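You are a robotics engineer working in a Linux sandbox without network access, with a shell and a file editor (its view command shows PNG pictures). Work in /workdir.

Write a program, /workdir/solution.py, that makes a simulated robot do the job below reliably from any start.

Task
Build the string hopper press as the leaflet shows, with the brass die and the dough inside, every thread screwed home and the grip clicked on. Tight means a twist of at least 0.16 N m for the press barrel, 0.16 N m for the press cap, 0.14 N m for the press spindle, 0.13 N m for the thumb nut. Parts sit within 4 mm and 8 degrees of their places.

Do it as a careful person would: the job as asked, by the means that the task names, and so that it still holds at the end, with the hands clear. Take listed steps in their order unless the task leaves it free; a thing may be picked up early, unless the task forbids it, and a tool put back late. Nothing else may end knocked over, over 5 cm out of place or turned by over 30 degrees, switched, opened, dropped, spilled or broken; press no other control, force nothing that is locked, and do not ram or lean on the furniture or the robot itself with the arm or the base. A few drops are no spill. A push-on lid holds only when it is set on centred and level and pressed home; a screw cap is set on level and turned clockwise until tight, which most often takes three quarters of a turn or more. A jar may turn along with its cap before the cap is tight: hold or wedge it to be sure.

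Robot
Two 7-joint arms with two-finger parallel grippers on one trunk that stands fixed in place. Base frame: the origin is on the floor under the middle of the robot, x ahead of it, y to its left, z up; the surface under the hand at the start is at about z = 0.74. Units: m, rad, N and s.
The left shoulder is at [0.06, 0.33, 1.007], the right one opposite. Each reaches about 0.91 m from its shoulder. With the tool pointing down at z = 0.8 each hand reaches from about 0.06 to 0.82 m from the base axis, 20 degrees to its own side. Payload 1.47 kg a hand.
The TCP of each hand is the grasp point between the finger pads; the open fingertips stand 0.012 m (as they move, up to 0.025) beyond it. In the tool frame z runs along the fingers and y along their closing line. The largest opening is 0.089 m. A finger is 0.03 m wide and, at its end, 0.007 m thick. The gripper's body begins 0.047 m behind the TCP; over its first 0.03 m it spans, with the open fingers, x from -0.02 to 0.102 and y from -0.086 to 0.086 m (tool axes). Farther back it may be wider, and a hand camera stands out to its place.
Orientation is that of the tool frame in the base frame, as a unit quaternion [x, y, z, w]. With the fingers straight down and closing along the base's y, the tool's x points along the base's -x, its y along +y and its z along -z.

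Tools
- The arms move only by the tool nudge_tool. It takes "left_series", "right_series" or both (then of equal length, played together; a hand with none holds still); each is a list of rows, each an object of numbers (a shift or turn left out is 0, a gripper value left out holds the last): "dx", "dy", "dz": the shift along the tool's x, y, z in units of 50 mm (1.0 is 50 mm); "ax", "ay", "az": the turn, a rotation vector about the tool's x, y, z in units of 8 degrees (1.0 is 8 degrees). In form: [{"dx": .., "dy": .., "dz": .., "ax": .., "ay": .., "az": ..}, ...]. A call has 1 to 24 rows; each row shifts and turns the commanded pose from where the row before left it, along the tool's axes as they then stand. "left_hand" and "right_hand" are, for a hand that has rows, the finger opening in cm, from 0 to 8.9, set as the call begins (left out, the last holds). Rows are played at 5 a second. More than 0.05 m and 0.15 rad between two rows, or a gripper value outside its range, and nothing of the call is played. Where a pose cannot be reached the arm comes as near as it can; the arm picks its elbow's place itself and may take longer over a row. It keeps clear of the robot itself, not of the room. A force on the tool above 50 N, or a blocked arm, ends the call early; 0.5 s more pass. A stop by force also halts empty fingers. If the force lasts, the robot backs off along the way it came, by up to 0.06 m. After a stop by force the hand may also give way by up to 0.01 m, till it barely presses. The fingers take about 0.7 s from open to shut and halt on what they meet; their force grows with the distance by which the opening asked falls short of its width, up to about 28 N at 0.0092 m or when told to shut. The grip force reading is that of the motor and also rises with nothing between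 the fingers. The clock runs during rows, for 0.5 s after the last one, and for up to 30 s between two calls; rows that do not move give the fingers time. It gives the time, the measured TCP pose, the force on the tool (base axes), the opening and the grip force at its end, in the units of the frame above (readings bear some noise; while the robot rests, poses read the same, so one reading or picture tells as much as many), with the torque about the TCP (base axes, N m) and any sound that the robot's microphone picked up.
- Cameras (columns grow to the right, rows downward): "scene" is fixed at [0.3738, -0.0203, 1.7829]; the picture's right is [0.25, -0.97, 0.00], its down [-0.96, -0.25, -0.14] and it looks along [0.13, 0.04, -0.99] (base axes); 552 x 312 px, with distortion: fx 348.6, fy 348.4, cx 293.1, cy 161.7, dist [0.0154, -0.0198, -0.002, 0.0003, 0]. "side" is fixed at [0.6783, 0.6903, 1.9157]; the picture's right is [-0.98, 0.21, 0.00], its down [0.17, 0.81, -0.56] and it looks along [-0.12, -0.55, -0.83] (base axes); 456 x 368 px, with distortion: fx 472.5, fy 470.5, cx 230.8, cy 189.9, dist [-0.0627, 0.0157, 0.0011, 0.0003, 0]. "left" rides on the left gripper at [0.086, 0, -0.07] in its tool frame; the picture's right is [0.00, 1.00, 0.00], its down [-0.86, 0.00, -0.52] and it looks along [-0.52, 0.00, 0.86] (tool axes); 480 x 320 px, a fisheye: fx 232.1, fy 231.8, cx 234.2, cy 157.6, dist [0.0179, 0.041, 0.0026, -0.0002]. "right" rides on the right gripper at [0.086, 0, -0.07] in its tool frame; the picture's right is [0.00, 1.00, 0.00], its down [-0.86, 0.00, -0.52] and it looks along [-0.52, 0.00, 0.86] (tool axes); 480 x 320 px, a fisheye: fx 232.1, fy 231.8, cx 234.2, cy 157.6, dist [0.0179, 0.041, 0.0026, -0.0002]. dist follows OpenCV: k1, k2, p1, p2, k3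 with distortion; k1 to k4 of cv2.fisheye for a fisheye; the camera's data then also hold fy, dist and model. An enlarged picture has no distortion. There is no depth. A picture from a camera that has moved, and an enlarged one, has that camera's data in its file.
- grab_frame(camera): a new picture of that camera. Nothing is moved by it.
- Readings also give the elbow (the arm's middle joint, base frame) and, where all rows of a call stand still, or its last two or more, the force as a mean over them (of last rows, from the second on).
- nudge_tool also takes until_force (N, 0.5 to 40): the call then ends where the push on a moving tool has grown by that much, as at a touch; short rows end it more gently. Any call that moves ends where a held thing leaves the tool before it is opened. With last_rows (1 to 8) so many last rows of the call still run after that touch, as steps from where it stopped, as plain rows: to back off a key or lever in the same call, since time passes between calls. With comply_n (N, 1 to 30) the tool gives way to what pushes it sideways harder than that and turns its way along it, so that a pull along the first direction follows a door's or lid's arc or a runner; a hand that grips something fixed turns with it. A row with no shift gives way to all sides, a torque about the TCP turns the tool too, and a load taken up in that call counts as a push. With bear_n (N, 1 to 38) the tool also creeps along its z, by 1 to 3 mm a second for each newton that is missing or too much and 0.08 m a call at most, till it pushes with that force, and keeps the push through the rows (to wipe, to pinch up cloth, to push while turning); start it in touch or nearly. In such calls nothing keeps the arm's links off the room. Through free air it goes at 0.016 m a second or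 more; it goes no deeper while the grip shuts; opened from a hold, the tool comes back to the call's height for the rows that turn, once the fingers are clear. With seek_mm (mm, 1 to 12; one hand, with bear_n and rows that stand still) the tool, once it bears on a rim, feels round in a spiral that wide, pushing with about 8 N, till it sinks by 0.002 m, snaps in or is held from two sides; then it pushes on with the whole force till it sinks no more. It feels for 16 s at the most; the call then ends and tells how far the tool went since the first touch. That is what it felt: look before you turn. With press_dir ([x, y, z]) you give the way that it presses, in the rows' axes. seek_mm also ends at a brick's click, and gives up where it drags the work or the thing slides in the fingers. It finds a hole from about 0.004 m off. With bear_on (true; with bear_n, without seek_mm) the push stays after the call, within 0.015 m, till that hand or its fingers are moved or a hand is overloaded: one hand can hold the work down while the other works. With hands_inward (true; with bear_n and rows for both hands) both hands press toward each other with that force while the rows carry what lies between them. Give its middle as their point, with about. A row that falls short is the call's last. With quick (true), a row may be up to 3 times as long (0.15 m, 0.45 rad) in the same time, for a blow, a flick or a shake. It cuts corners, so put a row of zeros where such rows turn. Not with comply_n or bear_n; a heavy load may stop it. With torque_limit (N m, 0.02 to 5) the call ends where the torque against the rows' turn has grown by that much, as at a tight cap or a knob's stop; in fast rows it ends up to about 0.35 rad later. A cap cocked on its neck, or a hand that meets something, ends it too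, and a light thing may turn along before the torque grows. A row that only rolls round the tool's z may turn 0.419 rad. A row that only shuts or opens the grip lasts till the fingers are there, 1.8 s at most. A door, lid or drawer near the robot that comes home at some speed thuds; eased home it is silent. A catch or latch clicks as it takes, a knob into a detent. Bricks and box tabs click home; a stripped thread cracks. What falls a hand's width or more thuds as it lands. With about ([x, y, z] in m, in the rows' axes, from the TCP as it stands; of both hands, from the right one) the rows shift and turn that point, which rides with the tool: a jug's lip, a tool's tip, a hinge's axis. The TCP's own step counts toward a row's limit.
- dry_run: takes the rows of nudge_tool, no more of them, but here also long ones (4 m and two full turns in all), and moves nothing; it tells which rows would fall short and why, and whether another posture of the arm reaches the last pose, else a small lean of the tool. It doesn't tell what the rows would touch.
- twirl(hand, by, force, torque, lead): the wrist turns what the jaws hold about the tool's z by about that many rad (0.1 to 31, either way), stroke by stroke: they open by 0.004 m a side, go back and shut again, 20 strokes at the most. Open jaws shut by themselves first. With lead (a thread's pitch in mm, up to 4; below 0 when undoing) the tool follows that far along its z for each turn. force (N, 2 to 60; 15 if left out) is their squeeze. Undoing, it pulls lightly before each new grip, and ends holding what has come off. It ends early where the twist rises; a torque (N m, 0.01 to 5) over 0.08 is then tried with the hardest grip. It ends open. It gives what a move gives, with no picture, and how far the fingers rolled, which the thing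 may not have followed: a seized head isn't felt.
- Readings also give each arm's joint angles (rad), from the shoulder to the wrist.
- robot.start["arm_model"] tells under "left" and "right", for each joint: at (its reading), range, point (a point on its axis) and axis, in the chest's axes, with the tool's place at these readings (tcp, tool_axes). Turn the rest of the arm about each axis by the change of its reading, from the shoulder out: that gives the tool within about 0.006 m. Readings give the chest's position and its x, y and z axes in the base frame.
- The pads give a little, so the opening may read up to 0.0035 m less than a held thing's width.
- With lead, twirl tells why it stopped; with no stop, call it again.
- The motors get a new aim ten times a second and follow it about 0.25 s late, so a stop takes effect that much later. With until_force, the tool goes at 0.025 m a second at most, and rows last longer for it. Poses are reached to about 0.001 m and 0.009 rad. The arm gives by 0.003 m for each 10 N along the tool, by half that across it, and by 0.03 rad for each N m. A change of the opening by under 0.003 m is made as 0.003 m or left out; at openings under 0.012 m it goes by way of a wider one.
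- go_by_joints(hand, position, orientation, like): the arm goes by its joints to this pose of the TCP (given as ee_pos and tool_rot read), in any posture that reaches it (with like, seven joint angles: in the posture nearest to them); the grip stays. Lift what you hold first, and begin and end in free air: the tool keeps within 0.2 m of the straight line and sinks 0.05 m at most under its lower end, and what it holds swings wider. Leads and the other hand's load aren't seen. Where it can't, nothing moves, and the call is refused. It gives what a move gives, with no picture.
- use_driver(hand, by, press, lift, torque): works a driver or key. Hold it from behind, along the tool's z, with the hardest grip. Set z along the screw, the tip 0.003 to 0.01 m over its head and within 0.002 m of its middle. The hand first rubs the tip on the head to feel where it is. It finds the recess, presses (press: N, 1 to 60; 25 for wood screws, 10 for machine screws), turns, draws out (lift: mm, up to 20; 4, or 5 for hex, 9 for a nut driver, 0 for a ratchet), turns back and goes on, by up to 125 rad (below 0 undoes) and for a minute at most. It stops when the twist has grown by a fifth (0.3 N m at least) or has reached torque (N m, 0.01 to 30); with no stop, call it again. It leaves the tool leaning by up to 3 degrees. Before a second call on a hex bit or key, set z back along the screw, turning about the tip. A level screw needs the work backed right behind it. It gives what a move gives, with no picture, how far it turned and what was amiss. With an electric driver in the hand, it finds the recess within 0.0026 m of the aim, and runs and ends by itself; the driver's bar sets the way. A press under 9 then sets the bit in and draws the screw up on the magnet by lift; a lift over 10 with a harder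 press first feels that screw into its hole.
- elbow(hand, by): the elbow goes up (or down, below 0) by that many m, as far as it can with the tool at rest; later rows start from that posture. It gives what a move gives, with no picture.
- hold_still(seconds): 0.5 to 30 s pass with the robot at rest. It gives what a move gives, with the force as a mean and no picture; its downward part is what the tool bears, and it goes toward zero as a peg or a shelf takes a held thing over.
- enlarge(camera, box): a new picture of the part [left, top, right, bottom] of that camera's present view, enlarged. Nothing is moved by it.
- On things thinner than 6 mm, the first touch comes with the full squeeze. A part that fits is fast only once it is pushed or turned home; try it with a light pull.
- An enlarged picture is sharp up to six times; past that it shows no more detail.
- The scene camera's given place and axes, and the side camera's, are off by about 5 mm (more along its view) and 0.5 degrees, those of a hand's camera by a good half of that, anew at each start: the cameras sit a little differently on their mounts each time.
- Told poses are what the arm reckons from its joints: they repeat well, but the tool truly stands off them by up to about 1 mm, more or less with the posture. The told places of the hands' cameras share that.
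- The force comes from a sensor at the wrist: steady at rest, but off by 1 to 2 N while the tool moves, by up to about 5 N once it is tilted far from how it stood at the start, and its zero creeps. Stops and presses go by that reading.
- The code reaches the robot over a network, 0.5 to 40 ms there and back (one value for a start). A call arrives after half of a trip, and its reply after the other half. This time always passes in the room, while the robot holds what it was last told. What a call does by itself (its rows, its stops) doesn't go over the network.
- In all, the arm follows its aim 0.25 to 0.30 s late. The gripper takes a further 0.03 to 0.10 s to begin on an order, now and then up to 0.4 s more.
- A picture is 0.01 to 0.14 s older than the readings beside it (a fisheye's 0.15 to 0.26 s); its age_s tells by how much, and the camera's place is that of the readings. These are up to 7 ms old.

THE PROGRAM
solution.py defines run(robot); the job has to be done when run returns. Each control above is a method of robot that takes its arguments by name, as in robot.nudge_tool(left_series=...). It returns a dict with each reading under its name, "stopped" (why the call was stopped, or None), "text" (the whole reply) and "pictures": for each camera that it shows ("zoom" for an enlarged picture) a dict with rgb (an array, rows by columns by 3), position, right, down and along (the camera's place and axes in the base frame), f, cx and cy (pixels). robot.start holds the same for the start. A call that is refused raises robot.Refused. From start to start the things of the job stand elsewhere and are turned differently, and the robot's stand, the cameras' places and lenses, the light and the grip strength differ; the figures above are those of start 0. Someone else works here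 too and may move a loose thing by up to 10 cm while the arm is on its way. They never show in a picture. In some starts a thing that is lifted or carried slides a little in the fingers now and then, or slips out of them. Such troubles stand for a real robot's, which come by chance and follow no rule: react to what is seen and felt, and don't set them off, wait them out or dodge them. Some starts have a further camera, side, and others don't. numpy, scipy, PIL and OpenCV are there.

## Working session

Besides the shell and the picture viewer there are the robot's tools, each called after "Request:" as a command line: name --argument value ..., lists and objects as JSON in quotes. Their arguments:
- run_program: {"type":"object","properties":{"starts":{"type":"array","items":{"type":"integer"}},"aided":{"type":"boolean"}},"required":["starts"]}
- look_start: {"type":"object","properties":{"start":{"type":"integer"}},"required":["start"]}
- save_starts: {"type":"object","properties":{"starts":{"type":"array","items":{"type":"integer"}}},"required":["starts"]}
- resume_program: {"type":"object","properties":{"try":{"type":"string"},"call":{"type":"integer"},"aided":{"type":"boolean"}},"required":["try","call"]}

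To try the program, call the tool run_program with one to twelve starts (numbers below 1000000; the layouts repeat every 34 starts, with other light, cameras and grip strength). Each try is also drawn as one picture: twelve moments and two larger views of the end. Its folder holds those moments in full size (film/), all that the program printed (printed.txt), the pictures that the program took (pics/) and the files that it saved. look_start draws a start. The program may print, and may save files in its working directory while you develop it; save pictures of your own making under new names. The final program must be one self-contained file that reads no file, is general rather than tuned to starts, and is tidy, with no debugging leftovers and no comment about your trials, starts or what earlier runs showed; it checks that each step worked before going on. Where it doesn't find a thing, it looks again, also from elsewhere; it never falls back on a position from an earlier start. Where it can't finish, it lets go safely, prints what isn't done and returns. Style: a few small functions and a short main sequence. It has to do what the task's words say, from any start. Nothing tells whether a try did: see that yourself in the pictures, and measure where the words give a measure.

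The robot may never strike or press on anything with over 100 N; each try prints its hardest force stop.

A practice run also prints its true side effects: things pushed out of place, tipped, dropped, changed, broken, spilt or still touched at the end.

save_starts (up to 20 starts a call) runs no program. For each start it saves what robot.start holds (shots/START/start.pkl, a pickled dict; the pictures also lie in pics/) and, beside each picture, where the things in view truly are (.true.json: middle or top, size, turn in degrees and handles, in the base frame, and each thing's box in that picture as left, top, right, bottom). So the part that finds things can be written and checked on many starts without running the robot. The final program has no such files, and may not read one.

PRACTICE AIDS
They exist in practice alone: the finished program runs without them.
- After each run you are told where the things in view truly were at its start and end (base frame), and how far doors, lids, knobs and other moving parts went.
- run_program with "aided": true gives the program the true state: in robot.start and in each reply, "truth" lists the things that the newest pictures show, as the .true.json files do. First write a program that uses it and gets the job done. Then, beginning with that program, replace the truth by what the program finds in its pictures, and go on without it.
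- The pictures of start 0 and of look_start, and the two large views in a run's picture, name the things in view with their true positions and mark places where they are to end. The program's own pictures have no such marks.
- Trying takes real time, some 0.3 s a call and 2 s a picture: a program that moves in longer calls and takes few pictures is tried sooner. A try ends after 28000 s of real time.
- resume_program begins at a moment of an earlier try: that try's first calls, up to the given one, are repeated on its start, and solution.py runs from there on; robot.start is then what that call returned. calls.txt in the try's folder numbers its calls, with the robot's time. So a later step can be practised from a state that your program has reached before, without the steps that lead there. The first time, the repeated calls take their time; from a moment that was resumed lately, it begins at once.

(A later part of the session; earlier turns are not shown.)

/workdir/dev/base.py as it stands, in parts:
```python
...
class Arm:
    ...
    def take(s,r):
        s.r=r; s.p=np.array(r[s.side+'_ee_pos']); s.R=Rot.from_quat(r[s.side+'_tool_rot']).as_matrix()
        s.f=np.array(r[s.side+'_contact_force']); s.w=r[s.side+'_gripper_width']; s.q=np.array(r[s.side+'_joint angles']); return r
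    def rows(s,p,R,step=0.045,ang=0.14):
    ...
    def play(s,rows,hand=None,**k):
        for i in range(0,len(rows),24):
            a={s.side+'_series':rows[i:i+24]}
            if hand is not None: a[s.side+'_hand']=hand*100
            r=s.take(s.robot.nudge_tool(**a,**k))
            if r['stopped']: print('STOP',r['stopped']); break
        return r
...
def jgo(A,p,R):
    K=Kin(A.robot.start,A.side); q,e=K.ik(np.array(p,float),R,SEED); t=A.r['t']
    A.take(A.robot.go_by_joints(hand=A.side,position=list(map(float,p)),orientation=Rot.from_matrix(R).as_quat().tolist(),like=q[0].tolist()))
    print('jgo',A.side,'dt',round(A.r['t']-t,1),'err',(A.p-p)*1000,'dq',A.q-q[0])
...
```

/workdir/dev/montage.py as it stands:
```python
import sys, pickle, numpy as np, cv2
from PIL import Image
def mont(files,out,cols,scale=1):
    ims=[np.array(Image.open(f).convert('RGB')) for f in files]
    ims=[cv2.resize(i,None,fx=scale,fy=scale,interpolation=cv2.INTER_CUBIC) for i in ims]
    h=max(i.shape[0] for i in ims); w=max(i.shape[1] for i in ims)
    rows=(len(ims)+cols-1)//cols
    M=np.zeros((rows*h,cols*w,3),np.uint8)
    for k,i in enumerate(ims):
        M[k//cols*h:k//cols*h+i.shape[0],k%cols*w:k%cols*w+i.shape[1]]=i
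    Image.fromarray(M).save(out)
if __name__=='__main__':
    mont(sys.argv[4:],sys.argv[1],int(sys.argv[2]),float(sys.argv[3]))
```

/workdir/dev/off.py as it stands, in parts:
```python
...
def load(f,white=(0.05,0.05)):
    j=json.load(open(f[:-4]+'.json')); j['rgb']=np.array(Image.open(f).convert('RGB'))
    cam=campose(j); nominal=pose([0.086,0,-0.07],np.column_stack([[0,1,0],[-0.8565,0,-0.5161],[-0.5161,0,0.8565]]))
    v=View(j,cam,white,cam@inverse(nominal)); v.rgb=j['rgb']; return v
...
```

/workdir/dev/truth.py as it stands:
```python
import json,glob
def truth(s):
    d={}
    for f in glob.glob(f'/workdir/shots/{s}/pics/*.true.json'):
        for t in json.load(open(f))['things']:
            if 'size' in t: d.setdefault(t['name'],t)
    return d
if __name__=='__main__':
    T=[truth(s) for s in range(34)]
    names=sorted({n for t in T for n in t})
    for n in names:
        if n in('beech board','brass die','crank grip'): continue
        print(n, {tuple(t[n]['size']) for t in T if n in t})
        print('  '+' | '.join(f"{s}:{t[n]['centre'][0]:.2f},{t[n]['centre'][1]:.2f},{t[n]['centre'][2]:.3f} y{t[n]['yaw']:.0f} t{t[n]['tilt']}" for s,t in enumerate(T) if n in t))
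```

View /workdir/dev/m.png

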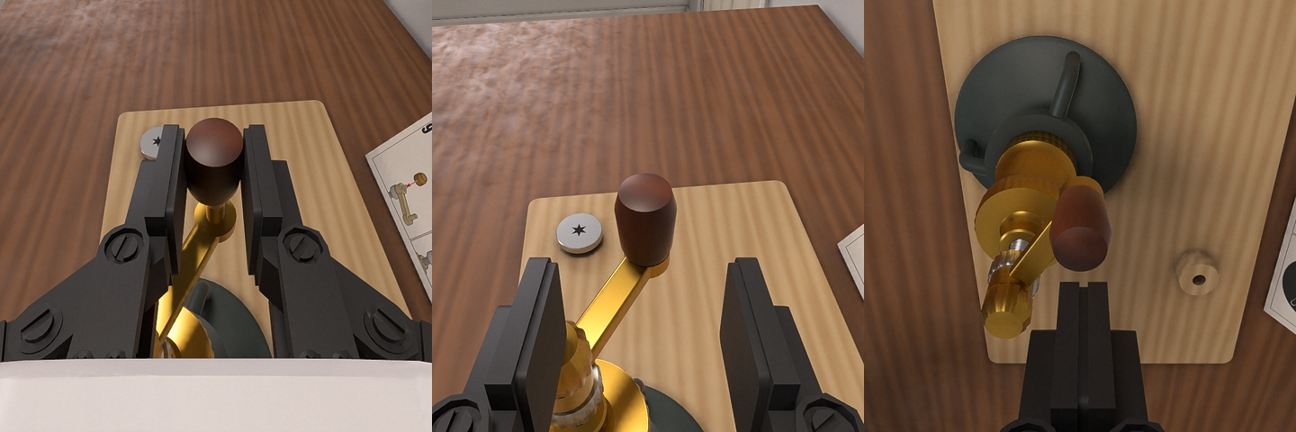

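```bash
cd /workdir
python - <<'EOF'
import sys,pickle,numpy as np; sys.path.insert(0,'dev')
from truth import truth
T=[truth(s) for s in range(34)]
print({tuple(t['press stand']['foot_top_z']) for t in T})
S=[pickle.load(open(f'shots/{s}/start.pkl','rb')) for s in range(34)]
print({tuple(s['chest position']) for s in S}); print({str(s['chest axes']) for s in S})
p=S[3]['pictures']['left']; print({k:v for k,v in p.items() if k!='rgb'})
print(S[3]['arm_model']['left'])
print(np.array([s['left_ee_pos'] for s in S]).min(0),np.array([s['left_ee_pos'] for s in S]).max(0),np.array([s['right_ee_pos'] for s in S]).min(0),np.array([s['right_ee_pos'] for s in S]).max(0))
import json,glob
for s in range(0,34,3):
    for f in glob.glob(f'shots/{s}/pics/*.true.json'):
        for t in json.load(open(f))['things']:
            if 'leaflet' in t['name']: print(s,{k:v for k,v in t.items() if k!='box'},T[s]['beech board']['centre'],T[s]['beech board']['yaw']); break
        else: continue
        break
EOF
cat runs/012_start24/pics/151_zoom.json; python dev/montage.py dev/m.png 4 0.8 $(for s in 0 7 16 29; do ls runs/008_start$s/pics/*zoom.png | head -2; done)
```

```text
{(0.75, 0.842)}
{(0.0001, -0.0001, 1.0071), (0.0002, 0.0001, 1.007), (0.0, -0.0001, 1.0072), (-0.0001, 0.0, 1.0071), (-0.0001, -0.0, 1.007), (0.0, -0.0, 1.0071), (-0.0, -0.0, 1.007), (-0.0002, 0.0002, 1.0071), (-0.0001, 0.0, 1.0069), (-0.0, -0.0001, 1.007), (0.0001, 0.0, 1.0072), (0.0002, -0.0, 1.007), (-0.0001, -0.0001, 1.007), (-0.0002, -0.0, 1.0068), (0.0001, -0.0002, 1.0069), (0.0, -0.0001, 1.0069), (0.0001, 0.0, 1.0071), (0.0002, -0.0, 1.0069), (-0.0001, -0.0001, 1.0069), (0.0001, 0.0, 1.007), (-0.0002, 0.0, 1.0072), (-0.0, 0.0001, 1.007), (0.0, -0.0002, 1.007)}
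{'[[1.0, 0.0, 0.0], [0.0, 1.0, 0.0], [0.0, 0.0, 1.0]]', '[[1.0, 0.0004, 0.0], [-0.0004, 1.0, 0.0], [0.0, 0.0, 1.0]]'}
{'position': array([0.3407, 0.1751, 1.0821]), 'right': array([-2.5e-03,  1.0e+00,  8.0e-04]), 'down': array([0.8569, 0.0017, 0.5155]), 'along': array([ 0.5155,  0.002 , -0.8569]), 'f': 232.1, 'cx': 234.2, 'cy': 157.6, 'fy': 231.8, 'dist': array([ 0.0179,  0.041 ,  0.0026, -0.0002]), 'model': 'fisheye', 'age_s': 0.194}
{'at': [0.67998, -0.27, -0.25395, 2.18009, -0.07173, 1.2247, -2.68135], 'range': [[-3.05433, 3.05433], [-2.02458, 2.05949], [-3.05433, 3.05433], [-0.05236, 3.15905], [-3.05433, 3.05433], [-1.65806, 3.10669], [-3.05433, 3.05433]], 'point': [[0.06, 0.33, 0.0], [0.06, 0.33, 0.0], [-0.0008, 0.3792, 0.2824], [0.0456, 0.3586, 0.2959], [0.3603, 0.2092, 0.2523], [0.3603, 0.2092, 0.2523], [0.4284, 0.1755, 0.1553]], 'axis': [[0.0, 0.0, -1.0], [0.6288, 0.7776, 0.0], [0.2075, -0.1678, -0.9638], [0.4204, 0.9049, -0.067], [-0.8431, 0.4168, 0.3397], [0.4433, 0.8964, 0.0004], [0.0002, -0.0006, 1.0]], 'slides': [False, False, False, False, False, False, False], 'tcp': [0.4284, 0.1756, 0.0055], 'tool_axes': [[-1.0, -0.0009, 0.0002], [-0.0009, 1.0, 0.0006], [-0.0002, 0.0006, -1.0]]}
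[0.3434 0.0536 1.0073] [0.4819 0.6273 1.1149] [ 0.3456 -0.611   1.011 ] [ 0.5499 -0.1037  1.1157]
{"position": [0.6192, -0.1059, 0.9679], "right": [-0.3434, 0.9392, -0.0055], "down": [0.8039, 0.2969, 0.5153], "along": [0.4856, 0.1725, -0.857], "f": 825.8, "cx": 240.5, "cy": 244.0, "age_s": 0.242}
```

View /workdir/dev/m.png

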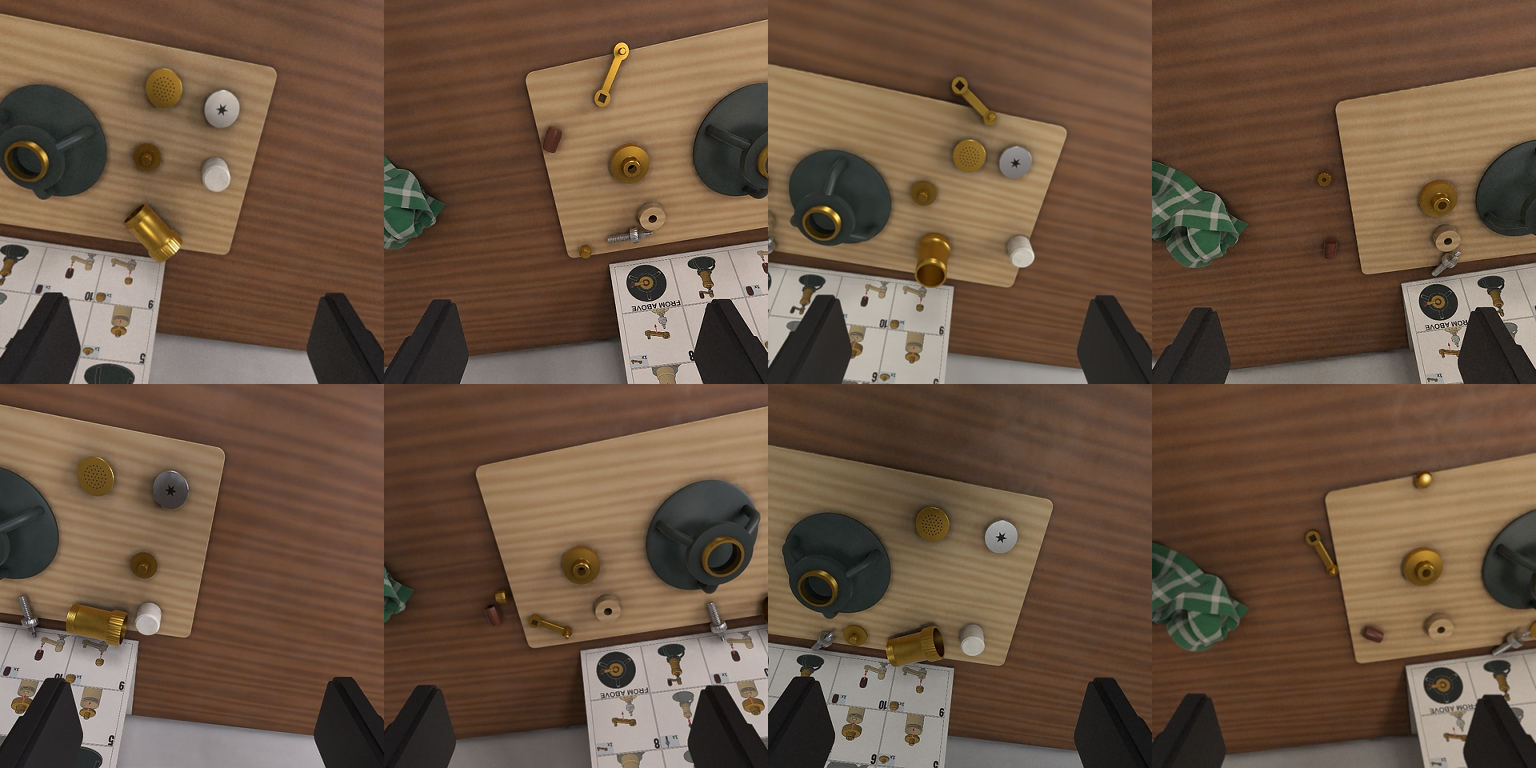

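```bash
cd /workdir; cat > src/00_head.py <<'EOF'
"""Builds the string hopper press.

The hand cameras find each thing by fitting its known shape to their pictures. The heavy stand is
slid into reach of both arms. Each part is picked (and set down again if it needs turning over),
measured in the fingers, set on by feel, screwed or clicked home, and checked by sight.
"""
import itertools
from dataclasses import dataclass, field
from functools import cache, cached_property

import cv2
import numpy as np
from scipy import ndimage
from scipy.spatial.transform import Rotation

MM = 0.001
DEG = np.pi / 180
X, Y, Z = np.eye(3)
TABLE_TOP, BOARD_TOP = 0.74, 0.75


class Trouble(Exception):
    """A step that did not work."""


# ---------------------------------------------------------------- poses (4 x 4 matrices, or stacks of them)

def norm(vectors):
    return np.sqrt(np.einsum("...i,...i", vectors, vectors))


def unit(vectors):
    return vectors / (norm(vectors)[..., None] + 1e-12)


def turn(vectors):
    return Rotation.from_rotvec(vectors).as_matrix()


def pose(place=(0, 0, 0), axes=np.eye(3)):
    result = np.zeros(np.broadcast_shapes(np.shape(place)[:-1], np.shape(axes)[:-2]) + (4, 4))
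    result[..., :3, :3], result[..., :3, 3], result[..., 3, 3] = axes, place, 1
    return result


def frame(z, x=(0.8, 0.6, 0.01)):
    """Axes with this z and, as nearly as can be, this x."""
    y = unit(np.cross(z, x))
    return np.column_stack([np.cross(y, unit(z)), y, unit(z)])


def heading(angles):
    return np.stack([np.cos(angles), np.sin(angles), np.zeros_like(angles)], axis=-1)


def spins(count):
    """Turns about z, evenly spaced."""
    return pose(axes=turn(np.arange(count)[:, None] * Z * 2 * np.pi / count))


def apply(matrix, points):
    if matrix.ndim == 2:
        return points @ matrix[:3, :3].T + matrix[:3, 3]
    return points @ matrix[..., :3, :3].swapaxes(-1, -2) + matrix[..., None, :3, 3]


def inverse(matrix):
    return np.linalg.inv(matrix)


def shifted(matrix, shift):
    return pose(shift) @ matrix


def turned(matrix, vector, about):
    return pose(about, turn(vector)) @ shifted(matrix, -about)


def angle_between(a, b):
    return np.arccos(np.clip(np.sum(unit(a) * unit(b), axis=-1), -1, 1))


def turn_between(a, b):
    """The rotation vector, in the axes of pose a, that leads to pose b."""
    return Rotation.from_matrix(a[..., :3, :3].swapaxes(-1, -2) @ b[..., :3, :3]).as_rotvec()


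def spaced(a, b, step):
    """Points from a to b, at most step apart."""
    return np.linspace(a, b, int(np.ceil(np.linalg.norm(np.subtract(b, a)) / step)) + 1)
EOF
cat > src/10_shapes.py <<'EOF'


# ---------------------------------------------------------------- shapes (sizes given in mm)

def circle(radius, height, step):
    count = int(2 * np.pi * radius / step) + 1
    return radius * heading(np.arange(count) * 2 * np.pi / count) + height * Z


def straight_edge(a, b, step):
    points = spaced(a, b, step)
    return (points[1:] + points[:-1]) / 2, unit(np.diff(points, axis=0))


class Lathed:
    """A solid of revolution; its profile lists (radius, height) from the bottom round to the top."""

    def __init__(self, *profile, x=0.0):
        self.profile, self.centre = np.array(profile) * MM, X * x * MM
        self.faces = list(zip(self.profile, self.profile[1:]))
        self.hulls = [self.centre + np.vstack([circle(r, z, r / 5 + 1e-6) for r, z in face]) for face in self.faces]
        section = np.zeros(np.int32(np.max(profile, axis=0)[::-1] * 5 + 200), np.uint8)
        cv2.fillPoly(section, [np.int32(np.array(profile) * 40 + [0, 800])], 1, shift=3)
        outside, inside = ndimage.distance_transform_edt(1 - section), ndimage.distance_transform_edt(section)
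        self.table = (outside - np.maximum(inside - 1, 0)) * 0.2 * MM

    def distance(self, points):
        local = (points - self.centre) * 5000
        row, column = local[..., 2] + 100.5, norm(local[..., :2]) + 0.5
        i, j = np.clip(row, 0, len(self.table) - 1), np.minimum(column, self.table.shape[1] - 1)
        return self.table[i.astype(int), j.astype(int)] + np.hypot(row - i, column - j) / 5000

    def skin(self, step):
        return self.centre + np.vstack([circle(r, z, step) for a, b in self.faces for r, z in spaced(a, b, step)[1:]])

    def edges(self, eye, step):
        """Points on the rims and on the outline as seen from eye, and the edge's direction there."""
        eye = eye - self.centre
        for r, z in np.unique(self.profile[self.profile[:, 0] > 0], axis=0):
            ring = circle(r, z, step)
            yield self.centre + ring, unit(np.cross(Z, ring))
        for (r0, z0), (r1, z1) in self.faces:
            reach = (z1 - z0) * np.hypot(eye[0], eye[1])
            lean = (z1 - z0) * r0 + (r1 - r0) * (eye[2] - z0)
            if abs(lean) < reach:
                for out in heading(np.arctan2(eye[1], eye[0]) + np.array([-1, 1]) * np.arccos(lean / reach)):
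                    yield straight_edge(self.centre + r0 * out + z0 * Z, self.centre + r1 * out + z1 * Z, step)


class Block:
    """A box that spans these ranges. A hollow one is the room left free in another solid."""

    def __init__(self, x, y, z):
        self.low, self.high = np.sort([x, y, z]).T * MM
        self.hulls = [np.array(list(itertools.product(*zip(self.low, self.high))))]

    def distance(self, points):
        beyond = np.maximum(self.low - points, points - self.high)
        return norm(np.maximum(beyond, 0)) + np.minimum(beyond.max(axis=-1), 0)

    def skin(self, step):
        points = np.array(list(itertools.product(*(spaced(a, b, step) for a, b in zip(self.low, self.high)))))
        return points[self.distance(points) > -1e-6]

    def edges(self, eye, step):
        for a, b in itertools.combinations(self.hulls[0], 2):
            if np.sum(a != b) == 1:
                yield straight_edge(a, b, step)


@dataclass(eq=False)
class Thing:
    """A rigid shape. Its marks are shapes that only lend it edges; its leans are the ways it may
    rest, as turns (degrees) about its x and y; it looks the same in so many turns about z (0: all)."""
    name: str
    stuff: str
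    solids: list
    marks: list = ()
    leans: list = ((0, 0),)
    folds: int = 0

    @cached_property
    def hull(self):
        return np.vstack([hull for solid in self.solids for hull in solid.hulls])

    @cached_property
    def middle(self):
        return (self.hull.min(axis=0) + self.hull.max(axis=0)) / 2

    @cached_property
    def radius(self):
        return norm(self.hull - self.middle).max()

    @cached_property
    def skin(self):
        return np.vstack([solid.skin(self.radius / 4) for solid in self.solids])

    def distance(self, points):
        return np.min([solid.distance(points) for solid in self.solids], axis=0)

    def edges(self, eye, step):
        edges = (edge for shape in (*self.solids, *self.marks) for edge in shape.edges(eye, step))
        return map(np.vstack, zip(*edges))

    def resting(self, axes, place):
        """The pose with these axes in which it rests on that place."""
        lowest = np.min(self.hull @ axes[..., 2, :, None], axis=-2)
        return pose(place - (axes @ self.middle) * (X + Y) - lowest * Z, axes)


def distance_to(things, points, limit=0.06):
    """How far the points are from the nearest of these things (a dict of poses), up to a limit."""
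    result = np.full(points.shape[:-1], limit)
    low, high = points.reshape(-1, 3).min(axis=0), points.reshape(-1, 3).max(axis=0)
    for thing, where in things.items():
        middle, reach = apply(where, thing.middle), thing.radius + limit
        if norm(middle - np.clip(middle, low, high)) < reach:
            near = norm(points - middle) < reach
            result[near] = np.minimum(result[near], thing.distance(apply(inverse(where), points[near])))
    return result
EOF
cat > src/15_things.py <<'EOF'


# ---------------------------------------------------------------- the things of the job (mm, upright)

@dataclass(eq=False)
class Part(Thing):
    """A part to be mounted. It can be pinched at bands (radius, from, to) round its axis. Its
    underside meets the press at the height entry over the stand's foot, is lowered in the fingers
    to sunk, comes to rest at seat and ends at home, with so much twist (N m) if it has a thread."""
    bands: list = ()
    entry: float = 0
    sunk: float = 0
    seat: float = 0
    home: float = 0
    pitch: float = 0
    twist: float = 0


def tilts(*degrees):
    return [(angle, 0) for angle in degrees]


TABLE = Thing("table", "wood", [Block((-2000, 2000), (-2000, 2000), (-40, 0))])
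BOARD = Thing("board", "wood", [Block((-150, 150), (-300, 300), (0, 10))])
SOCKET = Thing("socket", "wood", [Lathed((6.5, 0), (21, 0), (21, 24), (6.5, 24), (6.5, 0))])
LEAFLET = Thing("leaflet", "pale", [Block((0, 100), (-212, 212), (0, 305))])
STAND = Thing("stand", "iron", [
    Lathed((0, 0), (80, 0), (80, 6), (0, 6)),
    Lathed((20.2, 68), (40, 68), (40, 80), (24.2, 80), (24.2, 92), (20.2, 92), (20.2, 68))])
LEGS = Thing("stand's legs", "iron", [Lathed((0, 6), (75, 6), (75, 48), (46, 77), (0, 77))])
STAR_DIE = Thing("star die", "pale", [Lathed((0, 0), (19.8, 0), (19.8, 6), (24, 6), (24, 14), (0, 14))],
                 leans=tilts(0, 25))

DIE = Part("brass die", "brass", STAR_DIE.solids, leans=tilts(0, 25, 50, 90, 155, 180),
           bands=[(24, 6, 14)], entry=92, sunk=86, seat=86, home=86)
BARREL = Part("barrel", "brass",
              [Lathed((25, 0), (29, 0), (29, 17.5), (24.4, 24), (24.4, 85), (21.5, 85), (21.5, 20), (25, 20), (25, 0))],
              leans=tilts(0, 94, 180), bands=[(24.4, 25, 85)],
              entry=100, sunk=84.5, seat=84.5, home=80, pitch=1.5, twist=0.23)
DOUGH = Part("dough", "pale", [Lathed((0, 0), (17, 0), (20, 3), (20, 41), (17, 44), (0, 44))],
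             leans=tilts(0, 20, 90), bands=[(20, 3, 41)], entry=165, sunk=147, seat=100, home=100)
PISTON = Part("piston", "brass", [Lathed((0, 0), (20.5, 0), (20.5, 6), (7, 6), (7, 20), (0, 20))],
              leans=tilts(0, 25, 50, 133, 180), bands=[(7, 7, 20), (20.5, 0, 6)],
              entry=165, sunk=157, seat=144, home=144)
CAP = Part("cap", "brass",
           [Lathed((24.6, 0), (28.6, 0), (28.6, 17), (12, 17), (12, 34), (6.2, 34), (6.2, 12), (24.6, 12), (24.6, 0))],
           leans=tilts(0, 25, 45, 90, 135, 180), bands=[(12, 19, 33), (28.6, 0, 17)],
           entry=165, sunk=159, seat=159, home=153, pitch=2, twist=0.23)
SPINDLE = Part("spindle", "pale", [
    Lathed((0, 0), (5.7, 0), (5.7, 38), (12.5, 38), (12.5, 51), (0, 51)),
    Block((-5, 5), (-5, 5), (51, 63)), Lathed((0, 63), (3, 63), (3, 76), (0, 76))],
    leans=tilts(0, 66, 80, 105), folds=4, bands=[(12.5, 38, 51), (5.7, 0, 38)],
    entry=187, sunk=177, seat=177, home=165, pitch=3, twist=0.21)
PIN = 57.7
CRANK = Part("crank", "brass", [
    Lathed((0, 0), (10.4, 0), (10.4, 11.5), (0, 11.5)), Block((9, 50), (-5.7, 5.7), (0, 8.6)),
    Lathed((0, 0), (9.2, 0), (9.2, 8), (3.8, 8), (3.8, 24), (0, 24), x=PIN)],
    marks=[Block((-5.4, 5.4), (-5.4, 5.4), (10, 11.5))],
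    leans=[*tilts(0, 25, -25, 45, -45, 90, -90), (0, 15), (0, -15), (0, 35), (0, -35), (180, -12)], folds=1,
    bands=[(10.4, 0, 11.5)], entry=240.5, sunk=217, seat=217, home=217)
NUT = Part("thumb nut", "brass", [Lathed((0, 10), (3, 10), (3, 0), (10.6, 0), (10.6, 10.5), (7.6, 18), (0, 18))],
           leans=tilts(0, 25, 90, 155, 180), bands=[(10.8, 0, 10.5)],
           entry=240.5, sunk=235, seat=235, home=229, pitch=1, twist=0.19)
GRIP = Part("grip", "red",
            [Lathed((0, 15), (4.2, 15), (4.2, 0), (9, 0), (11.3, 8), (11.3, 27), (9, 34), (0, 34))],
            leans=tilts(0, 70, 90, 110, 180), bands=[(11.2, 8, 27)], entry=241, sunk=228, seat=226, home=225)
PARTS = (DIE, BARREL, DOUGH, PISTON, CAP, SPINDLE, CRANK, NUT, GRIP)


def fingertip(opening):
    """How far the fingertips stand beyond the TCP."""
    return np.sqrt(0.055**2 - (opening / 2 - 0.0089)**2) - 0.030


@cache
def hand_shape(opening):
    """The gripper at an opening in whole mm, in the tool's frame, and the points that stand for it."""
    tip, half = fingertip(opening * MM) / MM, opening / 2
    fingers, bulk = [], [Block((-22, 22), (-52, 52), (-80, -44))]
    for side in (-1, 1):
        fingers += [Block((-15.5, 15.5), (side * half, side * (half + 7)), (tip - 10, tip)),
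                    Block((-15.5, 15.5), (side * half, side * (half + 13)), (tip - 38, tip - 10))]
        bulk += [Block((-16, 16), (side * (half + 6), side * (half + 22)), (tip - 52, tip - 38)),
                 Block((-8, 8), (side * (half + 15), side * (55 + 0.35 * opening)), (-75, -30))]
    behind = [Block((-58, 37), (-45, 45), (-150, -80)), Block((40, 104), (-20, 20), (-105, -50))]
    fine = np.vstack([block.skin(5.3 * MM) for block in fingers])
    coarse = np.vstack([block.skin(17 * MM) for block in bulk + behind])
    margins = np.r_[np.zeros(len(fine)), np.full(len(coarse), 5 * MM)]
    return Thing("hand", "iron", fingers + bulk), np.vstack([fine, coarse]), margins
EOF
cat > src/20_vision.py <<'EOF'


# ---------------------------------------------------------------- pictures

def colours(rgb):
    """Log brightness and two log colour ratios."""
    red, green, blue = cv2.split(np.log(cv2.GaussianBlur(np.float32(rgb), (0, 0), 0.8) + 6))
    return cv2.merge([(red + green) / 2, red - green, green - blue])


def sample(image, pixels):
    return cv2.remap(image, np.float32(pixels), None, cv2.INTER_LINEAR, borderMode=cv2.BORDER_REPLICATE)


@dataclass
class View:
    """An undistorted picture: its colours, counted from the board's, its camera's pose and lens,
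    the pose of the tool that carries the camera, and the things that may be in the way."""
    colours: np.ndarray
    camera: np.ndarray
    focus: float
    centre: np.ndarray
    tool: np.ndarray
    blockers: dict

    @property
    def eye(self):
        return self.camera[:3, 3]

    @property
    def shape(self):
        return self.colours.shape[:2]

    def project(self, points):
        local = apply(inverse(self.camera), points)
        return local[..., :2] / np.maximum(local[..., 2:], 0.005) * self.focus + self.centre

    def at_height(self, pixels, height):
        flat = (pixels - self.centre) / self.focus
        rays = np.concatenate([flat, np.ones_like(flat[..., :1])], axis=-1) @ self.camera[:3, :3].T
        return self.eye + rays * (height - self.eye[2]) / np.minimum(rays[..., 2:], -0.01)

    def scale(self, point):
        """Pixels to the metre at that point."""
        return self.focus / max((point - self.eye) @ self.camera[:3, 2], 0.02)
EOF
cat > src/30_arm.py <<'EOF'


# ---------------------------------------------------------------- the arms

class Cell:
    """The robot's last reading, what it has heard, and where the things were last seen."""

    def __init__(self, robot):
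        self.robot, self.reading, self.heard = robot, robot.start, ""
        self.places = {TABLE: pose(TABLE_TOP * Z)}
        self.mounted = []
        self.arms = [Arm(self, "left", 1), Arm(self, "right", -1)]

    def call(self, control, **arguments):
        self.reading = getattr(self.robot, control)(**arguments)
        self.heard += " ".join(line for line in self.reading["text"].splitlines() if "heard" in line)
        return self.reading

    def all_but(self, *things):
        return {thing: where for thing, where in self.places.items() if thing not in things}


def camera_pose(picture):
    axes = np.column_stack([picture["right"], picture["down"], picture["along"]])
    return pose(picture["position"], Rotation.from_matrix(axes).as_matrix())


class Arm:
    """One arm with its hand and camera. Its load is the part that it holds, with the tool's pose in
    that part's frame."""

    def __init__(self, cell, name, side):
        self.cell, self.name, self.side, self.load = cell, name, side, None
        model = cell.reading["arm_model"][name]
        chest = pose(cell.reading["chest position"], np.transpose(cell.reading["chest axes"]))
        self.zero, self.limits = np.array(model["at"]), np.array(model["range"]).T
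        self.pivots, self.axles = apply(chest, np.array(model["point"])), unit(model["axis"] @ chest[:3, :3].T)
        self.home = chest @ pose(model["tcp"], Rotation.from_matrix(np.transpose(model["tool_axes"])).as_matrix())
        self.lens = cell.reading["pictures"][name]
        self.camera = inverse(self.tool) @ camera_pose(self.lens)
        self.correction, self.board_colour = np.eye(4), np.zeros(3, np.float32)

    def read(self, key):
        return np.array(self.cell.reading[f"{self.name}_{key}"])

    @property
    def tool(self):
        return pose(self.read("ee_pos"), Rotation.from_quat(self.read("tool_rot")).as_matrix())

    @property
    def opening(self):
        return float(self.read("gripper_width"))

    def forward(self, joints):
        """The tool's poses, and the joints' places and axes, for rows of joint angles."""
        axes, shift, pivots, axles = np.tile(np.eye(3), (len(joints), 1, 1)), 0, [], []
        for pivot, axle, angles in zip(self.pivots, self.axles, (joints - self.zero).T):
            pivots.append(axes @ pivot + shift)
            axles.append(axes @ axle)
            axes = axes @ turn(angles[:, None] * axle)
            shift = pivots[-1] - axes @ pivot
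        return pose(shift, axes) @ self.home, np.stack(pivots, axis=1), np.stack(axles, axis=1)

    def solve(self, goals, seed=None):
        """Joint angles for a stack of poses, elbow up, and how awkward they are (infinite: out of reach)."""
        joints = np.tile([0, 0.2, 0, 1.6, 0, 1.2, 0.0], (len(goals), 1)) if seed is None else seed.copy()
        if seed is None:
            wrists = goals[:, :3, 3] - 0.25 * goals[:, :3, 2] - self.pivots[0]
            joints[:, 0] = np.arctan2(wrists[:, 1], wrists[:, 0]) * self.axles[0, 2]
            tools, _, axles = self.forward(joints)
            joints[:, 6] = turn_between(tools, goals)[:, 2] * np.sum(axles[:, 6] * tools[:, :3, 2], axis=1)
        for count in range(24):
            tools, pivots, axles = self.forward(joints)
            twist = (tools[:, :3, :3] @ turn_between(tools, goals)[..., None])[..., 0]
            error = np.hstack([goals[:, :3, 3] - tools[:, :3, 3], twist / 4])[..., None]
            effect = np.concatenate([np.cross(axles, tools[:, None, :3, 3] - pivots), axles / 4], axis=2)
            effect[:, 2] = 0
            step = (effect @ np.linalg.solve(effect.swapaxes(1, 2) @ effect + 4e-4 * np.eye(6), error))[..., 0]
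            joints += step / np.maximum(1, np.abs(step).max(axis=1, keepdims=True) / 0.4)
        joints = (joints + np.pi) % (2 * np.pi) - np.pi
        slack = np.minimum(joints - self.limits[0], self.limits[1] - joints).min(axis=1)
        slack = np.min([slack, joints[:, 3] - 0.4, np.abs(joints[:, 5]) - 0.15, 1.7 - np.abs(joints[:, 0])], axis=0)
        reached = (norm(error[..., 0]) < MM) & (slack > 0.1)
        return joints, np.where(reached, 0.1 / np.maximum(slack, 0.1), np.inf)

    def limbs(self, joints):
        """Balls that stand for the forearm and the wrist."""
        tools, pivots, _ = self.forward(joints)
        flange = apply(tools, -0.16 * Z[None])[:, 0]
        chain = [*np.linspace(pivots[:, 3], pivots[:, 5], 7), *np.linspace(pivots[:, 6], flange, 3)]
        return np.stack(chain, axis=1), np.array([0.07] * 7 + [0.06, 0.055, 0.05])

    def room(self, joints, opening, things, load=None, tools=None, thin=1):
        """For rows of joint angles: how far the arm, the hand and its load keep from these things
        and from the other arm."""
        _, points, margins = hand_shape(round(opening / MM))
        points, margins = points[::thin], margins[::thin]
        if load:
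            points = np.vstack([points, apply(inverse(load[1]), load[0].skin)])
            margins = np.pad(margins, (0, len(points) - len(margins)))
        points = apply(self.forward(joints)[0] if tools is None else tools, points)
        balls, radii = self.limbs(joints)
        other, = (arm for arm in self.cell.arms if arm is not self)
        others = np.vstack([other.limbs(other.read("joint angles")[None])[0][0], apply(other.tool, [-0.06 * Z])])
        apart = norm(np.concatenate([balls, points[:, ::40]], axis=1)[:, :, None] - others).min(axis=(1, 2)) - 0.15
        return np.min([(distance_to(things, points, 0.03) - margins).min(axis=1), apart,
                       (distance_to(things, balls, 0.1) - radii).min(axis=1)], axis=0)

    def play(self, poses, opening=None, **options):
        """Moves the tool through these poses, one a row. Gives the reason if that ended early."""
        poses = np.array([self.tool, *poses])
        steps = inverse(poses[:-1]) @ poses[1:]
        values = np.hstack([steps[:, :3, 3] / 0.05, turn_between(poses[:-1], poses[1:]) / (8 * DEG)])
        rows = [dict(zip(("dx", "dy", "dz", "ax", "ay", "az"), row)) for row in values.tolist()]
        if opening is not None:
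            options[self.name + "_hand"] = float(opening * 100)
        for first in range(0, len(rows), 24):
            stopped = self.cell.call("nudge_tool", **{self.name + "_series": rows[first:first + 24]}, **options)["stopped"]
            if stopped:
                return stopped

    def line(self, goal, step=0.03, **options):
        """Moves straight to the goal. With options such as until_force the move may end early."""
        start, vector = self.tool, turn_between(self.tool, goal)
        count = int(max(norm(goal[:3, 3] - start[:3, 3]) / step, norm(vector) / 0.14)) + 1
        shares = np.arange(1, count + 1)[:, None] / count
        stopped = self.play(pose(start[:3, 3] + shares * (goal - start)[:3, 3], start[:3, :3] @ turn(shares * vector)),
                            **options)
        if stopped and "as was asked" not in stopped:
            raise Trouble(stopped)
        return stopped

    def stay(self, rows=1, **options):
        return self.play([self.tool] * rows, **options)

    def swing(self, joints):
        """Goes straight in joint space, by the robot's own control or else row by row."""
        goal = self.forward(joints[None])[0][0]
        try:
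            stopped = self.cell.call("go_by_joints", hand=self.name, position=goal[:3, 3].tolist(), like=joints.tolist(),
                                     orientation=Rotation.from_matrix(goal[:3, :3]).as_quat().tolist())["stopped"]
        except self.cell.robot.Refused:
            stopped = self.play(self.forward(spaced(self.read("joint angles"), joints, 0.05)[1:])[0])
        if stopped:
            raise Trouble(stopped)

    def detours(self, joints):
        """Postures above this one, drawn back toward the shoulder."""
        tool = self.forward(joints[None])[0][0]
        back = unit((self.pivots[0] - tool[:3, 3]) * (X + Y))
        goals = shifted(tool, np.array([0.06, 0.13, 0.22])[:, None] * Z + np.array([0.01, 0.05, 0.12])[:, None] * back)
        found, costs = self.solve(goals, np.tile(joints * [1, 1, 0, 1, 1, 1, 1], (3, 1)))
        return [[]] + [[posture] for posture in found[np.isfinite(costs)]]

    def travel(self, joints):
        """Goes to these joint angles by the shortest way that keeps clear of everything."""
        things = self.cell.all_but(self.load and self.load[0])
        start = self.read("joint angles")
        needed = min(12 * MM, *(self.room(np.array([start, joints]), self.opening, things, self.load, thin=3) - MM))
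        routes = [np.array([start, *up, *down, joints]) for up in self.detours(start) for down in self.detours(joints)]
        for route in sorted(routes, key=lambda route: norm(np.diff(route[:, :4], axis=0)).sum() + 0.1 * len(route)):
            path = np.vstack([spaced(a, b, 0.04) for a, b in zip(route, route[1:])])
            if self.room(path, self.opening, things, self.load, thin=3).min() >= needed:
                for posture in route[1:]:
                    self.swing(posture)
                return
        raise Trouble(f"no free way for the {self.name} arm")

    def go(self, goals, costs=0):
        """Travels to the easiest of these poses that is free, and gives its number."""
        joints, awkward = self.solve(goals)
        costs = costs + awkward + 0.15 * np.abs(joints - self.read("joint angles")).max(axis=1)
        things = self.cell.all_but(self.load and self.load[0])
        for k in np.argsort(costs)[:np.isfinite(costs).sum()]:
            if self.room(joints[[k]], self.opening, things, self.load, thin=3)[0] > 15 * MM:
                self.travel(joints[k])
                return k
        raise Trouble(f"no free pose for the {self.name} arm")

    def park(self):
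        self.travel(np.array([-0.5 * self.side * -self.axles[0, 2], -0.6, 0, 2.0, 0, 1.7, 0]))

    def look(self, point, radius):
        """An enlarged picture of what lies within that radius of the point."""
        ray = apply(inverse(self.tool @ self.camera @ self.correction), point)
        off = angle_between(ray, Z)
        bent = off * np.polyval([*self.lens["dist"][::-1], 1], off**2)
        middle = unit(ray[:2]) * bent * self.lens["f"] + [self.lens["cx"], self.lens["cy"]]
        half = np.clip(np.arctan(radius / norm(ray)) * self.lens["f"], 27, 150)
        middle = np.clip(middle, half, np.array(self.lens["rgb"].shape[1::-1]) - half)
        picture = self.cell.call("enlarge", camera=self.name, box=[int(v) for v in (*middle - half, *middle + half)])
        picture = picture["pictures"]["zoom"]
        blockers = {**self.cell.places, hand_shape(round(self.opening / MM))[0]: self.tool}
        return View(colours(picture["rgb"]) - self.board_colour, camera_pose(picture) @ self.correction, picture["f"],
                    np.array([picture["cx"], picture["cy"]]), self.tool, blockers)

    def look_from(self, point, radius, offsets, costs=0):
        """Looks at the point from the easiest of these offsets; gives the view and the offset taken."""
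        cameras = np.array([pose(point + offset, frame(-offset)) for offset in offsets])[:, None] @ spins(12)
        chosen = self.go(cameras.reshape(-1, 4, 4) @ inverse(self.camera), np.repeat(costs + np.zeros(len(offsets)), 12))
        self.stay()
        return self.look(point, radius), offsets[chosen // 12]
EOF
cat > dev/off.py <<'EOF'
import json,glob,sys,time,pickle
from PIL import Image
for f in sorted(glob.glob('/workdir/src/[0-9]*.py')): exec(compile(open(f).read(),f,'exec'))
sys.path.insert(0,'/workdir/dev'); from truth import truth
np.set_printoptions(precision=4,suppress=True,linewidth=200)
class FakeRobot:
    class Refused(Exception): pass
    def __init__(s,n): s.start=pickle.load(open(f'/workdir/shots/{n}/start.pkl','rb'))
def grid(ims,cols,out='/workdir/dev/m.png'):
    h=max(i.shape[0] for i in ims); w=max(i.shape[1] for i in ims); rows=(len(ims)+cols-1)//cols
    M=np.zeros((rows*h,cols*w,3),np.uint8)
    for k,i in enumerate(ims): M[k//cols*h:k//cols*h+i.shape[0],k%cols*w:k%cols*w+i.shape[1]]=i
    Image.fromarray(M).save(out)
EOF
cat > dev/e1.py <<'EOF'
exec(open('/workdir/dev/off.py').read())
t=time.time(); C=Cell(FakeRobot(3)); print(time.time()-t)
for A in C.arms:
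    print(A.axles[0],A.forward(A.read('joint angles')[None])[0][0]-A.tool, A.camera)
    print('park',A.forward(np.array([[-0.5*A.side*-A.axles[0,2],-0.6,0,2.0,0,1.7,0]]))[0][0])
    rng=np.random.default_rng(0); G=[]
    for i in range(2000):
        z=turn(heading(rng.uniform(0,7))*rng.uniform(0,90)*DEG)@-Z
        G.append(pose([rng.uniform(.4,.7),rng.uniform(-.05,.35)*A.side,rng.uniform(.8,1.05)],frame(z,rng.normal(size=3))))
    G=np.array(G); t=time.time(); q,c=A.solve(G); print(time.time()-t,np.isfinite(c).mean())
    best=np.isfinite(c)
    for k in range(6):
        q2,c2=A.solve(G,np.tile(rng.uniform([-.5,-.3,0,1,-2,0.3,-2],[.5,.6,0,2.4,2,1.8,2]),(2000,1))); best|=np.isfinite(c2)
    print(best.mean()); lean=angle_between(G[:,:3,2],-Z)/DEG
    for a in range(0,90,15): m=(lean>a)&(lean<a+15); print(a,np.isfinite(c)[m].mean().round(2),best[m].mean().round(2))
print(len(hand_shape(30)[1]),[(p.name,len(p.skin),round(p.radius,3)) for p in PARTS])
EOF
python dev/e1.py
```

```text
0.0031354427337646484
[ 0.  0. -1.] [[-0.      0.0004  0.0003  0.    ]
 [ 0.0004  0.      0.0001  0.0003]
 [-0.0003  0.0001  0.      0.0003]
 [ 0.      0.      0.      0.    ]] [[ 0.0005 -0.8569 -0.5155  0.0876]
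 [ 1.      0.      0.001  -0.0002]
 [-0.0008 -0.5155  0.8569 -0.0695]
 [ 0.      0.      0.      1.    ]]
park [[ 0.8767  0.4797  0.0366  0.3129]
 [ 0.4793 -0.8774  0.0201  0.4683]
 [ 0.0418 -0.0001 -0.9991  1.1697]
 [ 0.      0.      0.      1.    ]]
0.21216201782226562 0.7245
0.746
0 0.89 0.89
15 0.81 0.82
30 0.74 0.76
45 0.66 0.7
60 0.66 0.69
75 0.6 0.62
[0. 0. 1.] [[-0.      0.0024  0.0014  0.0003]
 [ 0.0024  0.      0.0021 -0.    ]
 [-0.0014  0.0021 -0.      0.0003]
 [ 0.      0.      0.      0.    ]] [[ 0.0002 -0.8565 -0.5162  0.0867]
 [ 1.     -0.0003  0.001  -0.0003]
 [-0.001  -0.5162  0.8565 -0.0696]
 [ 0.      0.      0.      1.    ]]
park [[ 0.877  -0.479   0.0366  0.3134]
 [-0.4786 -0.8778 -0.0199 -0.4681]
 [ 0.0417 -0.0001 -0.9991  1.1697]
 [ 0.      0.      0.      1.    ]]
0.20938420295715332 0.7585
0.7815
0 0.9 0.9
15 0.85 0.86
30 0.74 0.78
45 0.73 0.76
60 0.69 0.71
75 0.66 0.69
876 [('brass die', 185, np.float64(0.025)), ('barrel', 233, np.float64(0.051)), ('dough', 200, np.float64(0.028)), ('piston', 172, np.float64(0.023)), ('cap', 245, np.float64(0.033)), ('spindle', 86, np.float64(0.038)), ('crank', 88, np.float64(0.04)), ('thumb nut', 214, np.float64(0.014)), ('grip', 164, np.float64(0.019))]
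```

```bash
cd /workdir; sed -i 's/\[-0.5 \* self.side \* -self.axles\[0, 2\], -0.6/[-0.5, -0.6/' src/30_arm.py
cat > dev/build.sh <<'EOF'
#!/bin/sh
# usage: build.sh [extra dev files...]
cd /workdir; cat src/[0-9]*.py "$@" > solution.py; python -m py_compile solution.py
EOF
chmod +x dev/build.sh
cat > dev/collect.py <<'EOF'

import pickle
def run(robot):
    cell=Cell(robot); L,R=cell.arms; T={}
    def learn(r):
        for t in r.get('truth',[]): T[t['name']]=t
    learn(robot.start); shots=[]
    def keep(tag,arm,view):
        learn(cell.reading)
        shots.append(dict(tag=tag,arm=arm.name,rgb=cell.reading['pictures']['zoom']['rgb'],camera=view.camera,focus=view.focus,centre=view.centre,tool=view.tool,opening=arm.opening))
    for arm,y in ((L,0.28),(R,-0.28),(R,0.0)):
        if y==0: L.park()
        v,_=arm.look_from(np.array([0.67,y,BOARD_TOP]),0.27,[0.45*Z]); keep('survey',arm,v)
    b=T['beech board']; cell.places[BOARD]=pose([*b['centre'][:2],TABLE_TOP])
    cell.places[LEAFLET]=pose([b['centre'][0]+0.18,b['centre'][1],TABLE_TOP],turn(Y*31*DEG))
    S=np.array([*T['press stand']['centre'][:2],BOARD_TOP]); cell.places[STAND]=cell.places[LEGS]=pose(S)
    names={'brass die':DIE,'press barrel':BARREL,'rice dough roll':DOUGH,'press piston':PISTON,'press cap':CAP,'press spindle':SPINDLE,'press crank':CRANK,'thumb nut':NUT,'crank grip':GRIP}
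    ball=Thing('ball','',[Lathed((0,0),(45,0),(45,90),(0,90))]); cell.places[ball]=pose([*T['press barrel']['centre'][:2],BOARD_TOP])
    for arm in (R,L):
        neck=S+0.092*Z; out=unit((neck-arm.pivots[0])*(X+Y))
        for roll,height,back in ((-110,.06,0),(0,.06,0),(110,.06,0),(0,.15,.05),(0,.08,-1)):
            leans=np.array([0,12,24,36])+(25 if back<0 else 0); back=max(back,0)
            goals=np.array([pose(neck+height*Z-back*out,turn(np.cross(out,Z)*a*DEG)@frame(-Z,turn(Z*roll*DEG)@out)) for a in leans])
            try:
                arm.go(goals,leans/10); arm.stay(); keep('calib',arm,arm.look(neck,0.05))
            except Trouble as e: print('calib',arm.name,roll,e)
        for n,part in names.items():
            c=np.array(T[n]['centre'])
            if (c[1]>0)!=(arm is L): continue
            az=np.arange(12)*30*DEG; costs=np.zeros(12)
            for k,tilt in enumerate((30,35,50)):
                offs=0.24*(heading(az)*np.sin(tilt*DEG)+Z*np.cos(tilt*DEG))
                blocked=distance_to({t:cell.places[t] for t in (STAND,LEGS,LEAFLET)},c+offs[:,None]*np.linspace(0.2,1,12)[:,None]).min(axis=1)<0.015
                try:
                    v,o=arm.look_from(c,part.radius+0.025,offs,costs+5*blocked); keep(part.name,arm,v)
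                    costs+=3*(angle_between(offs*(X+Y),o*(X+Y))<65*DEG)
                except Trouble as e: print(n,k,e)
        arm.park()
    pickle.dump(dict(shots=shots,truth=T),open('data.pkl','wb')); print('t',cell.reading['t'],len(shots))
EOF
dev/build.sh dev/collect.py
```

```text
(no output)
```

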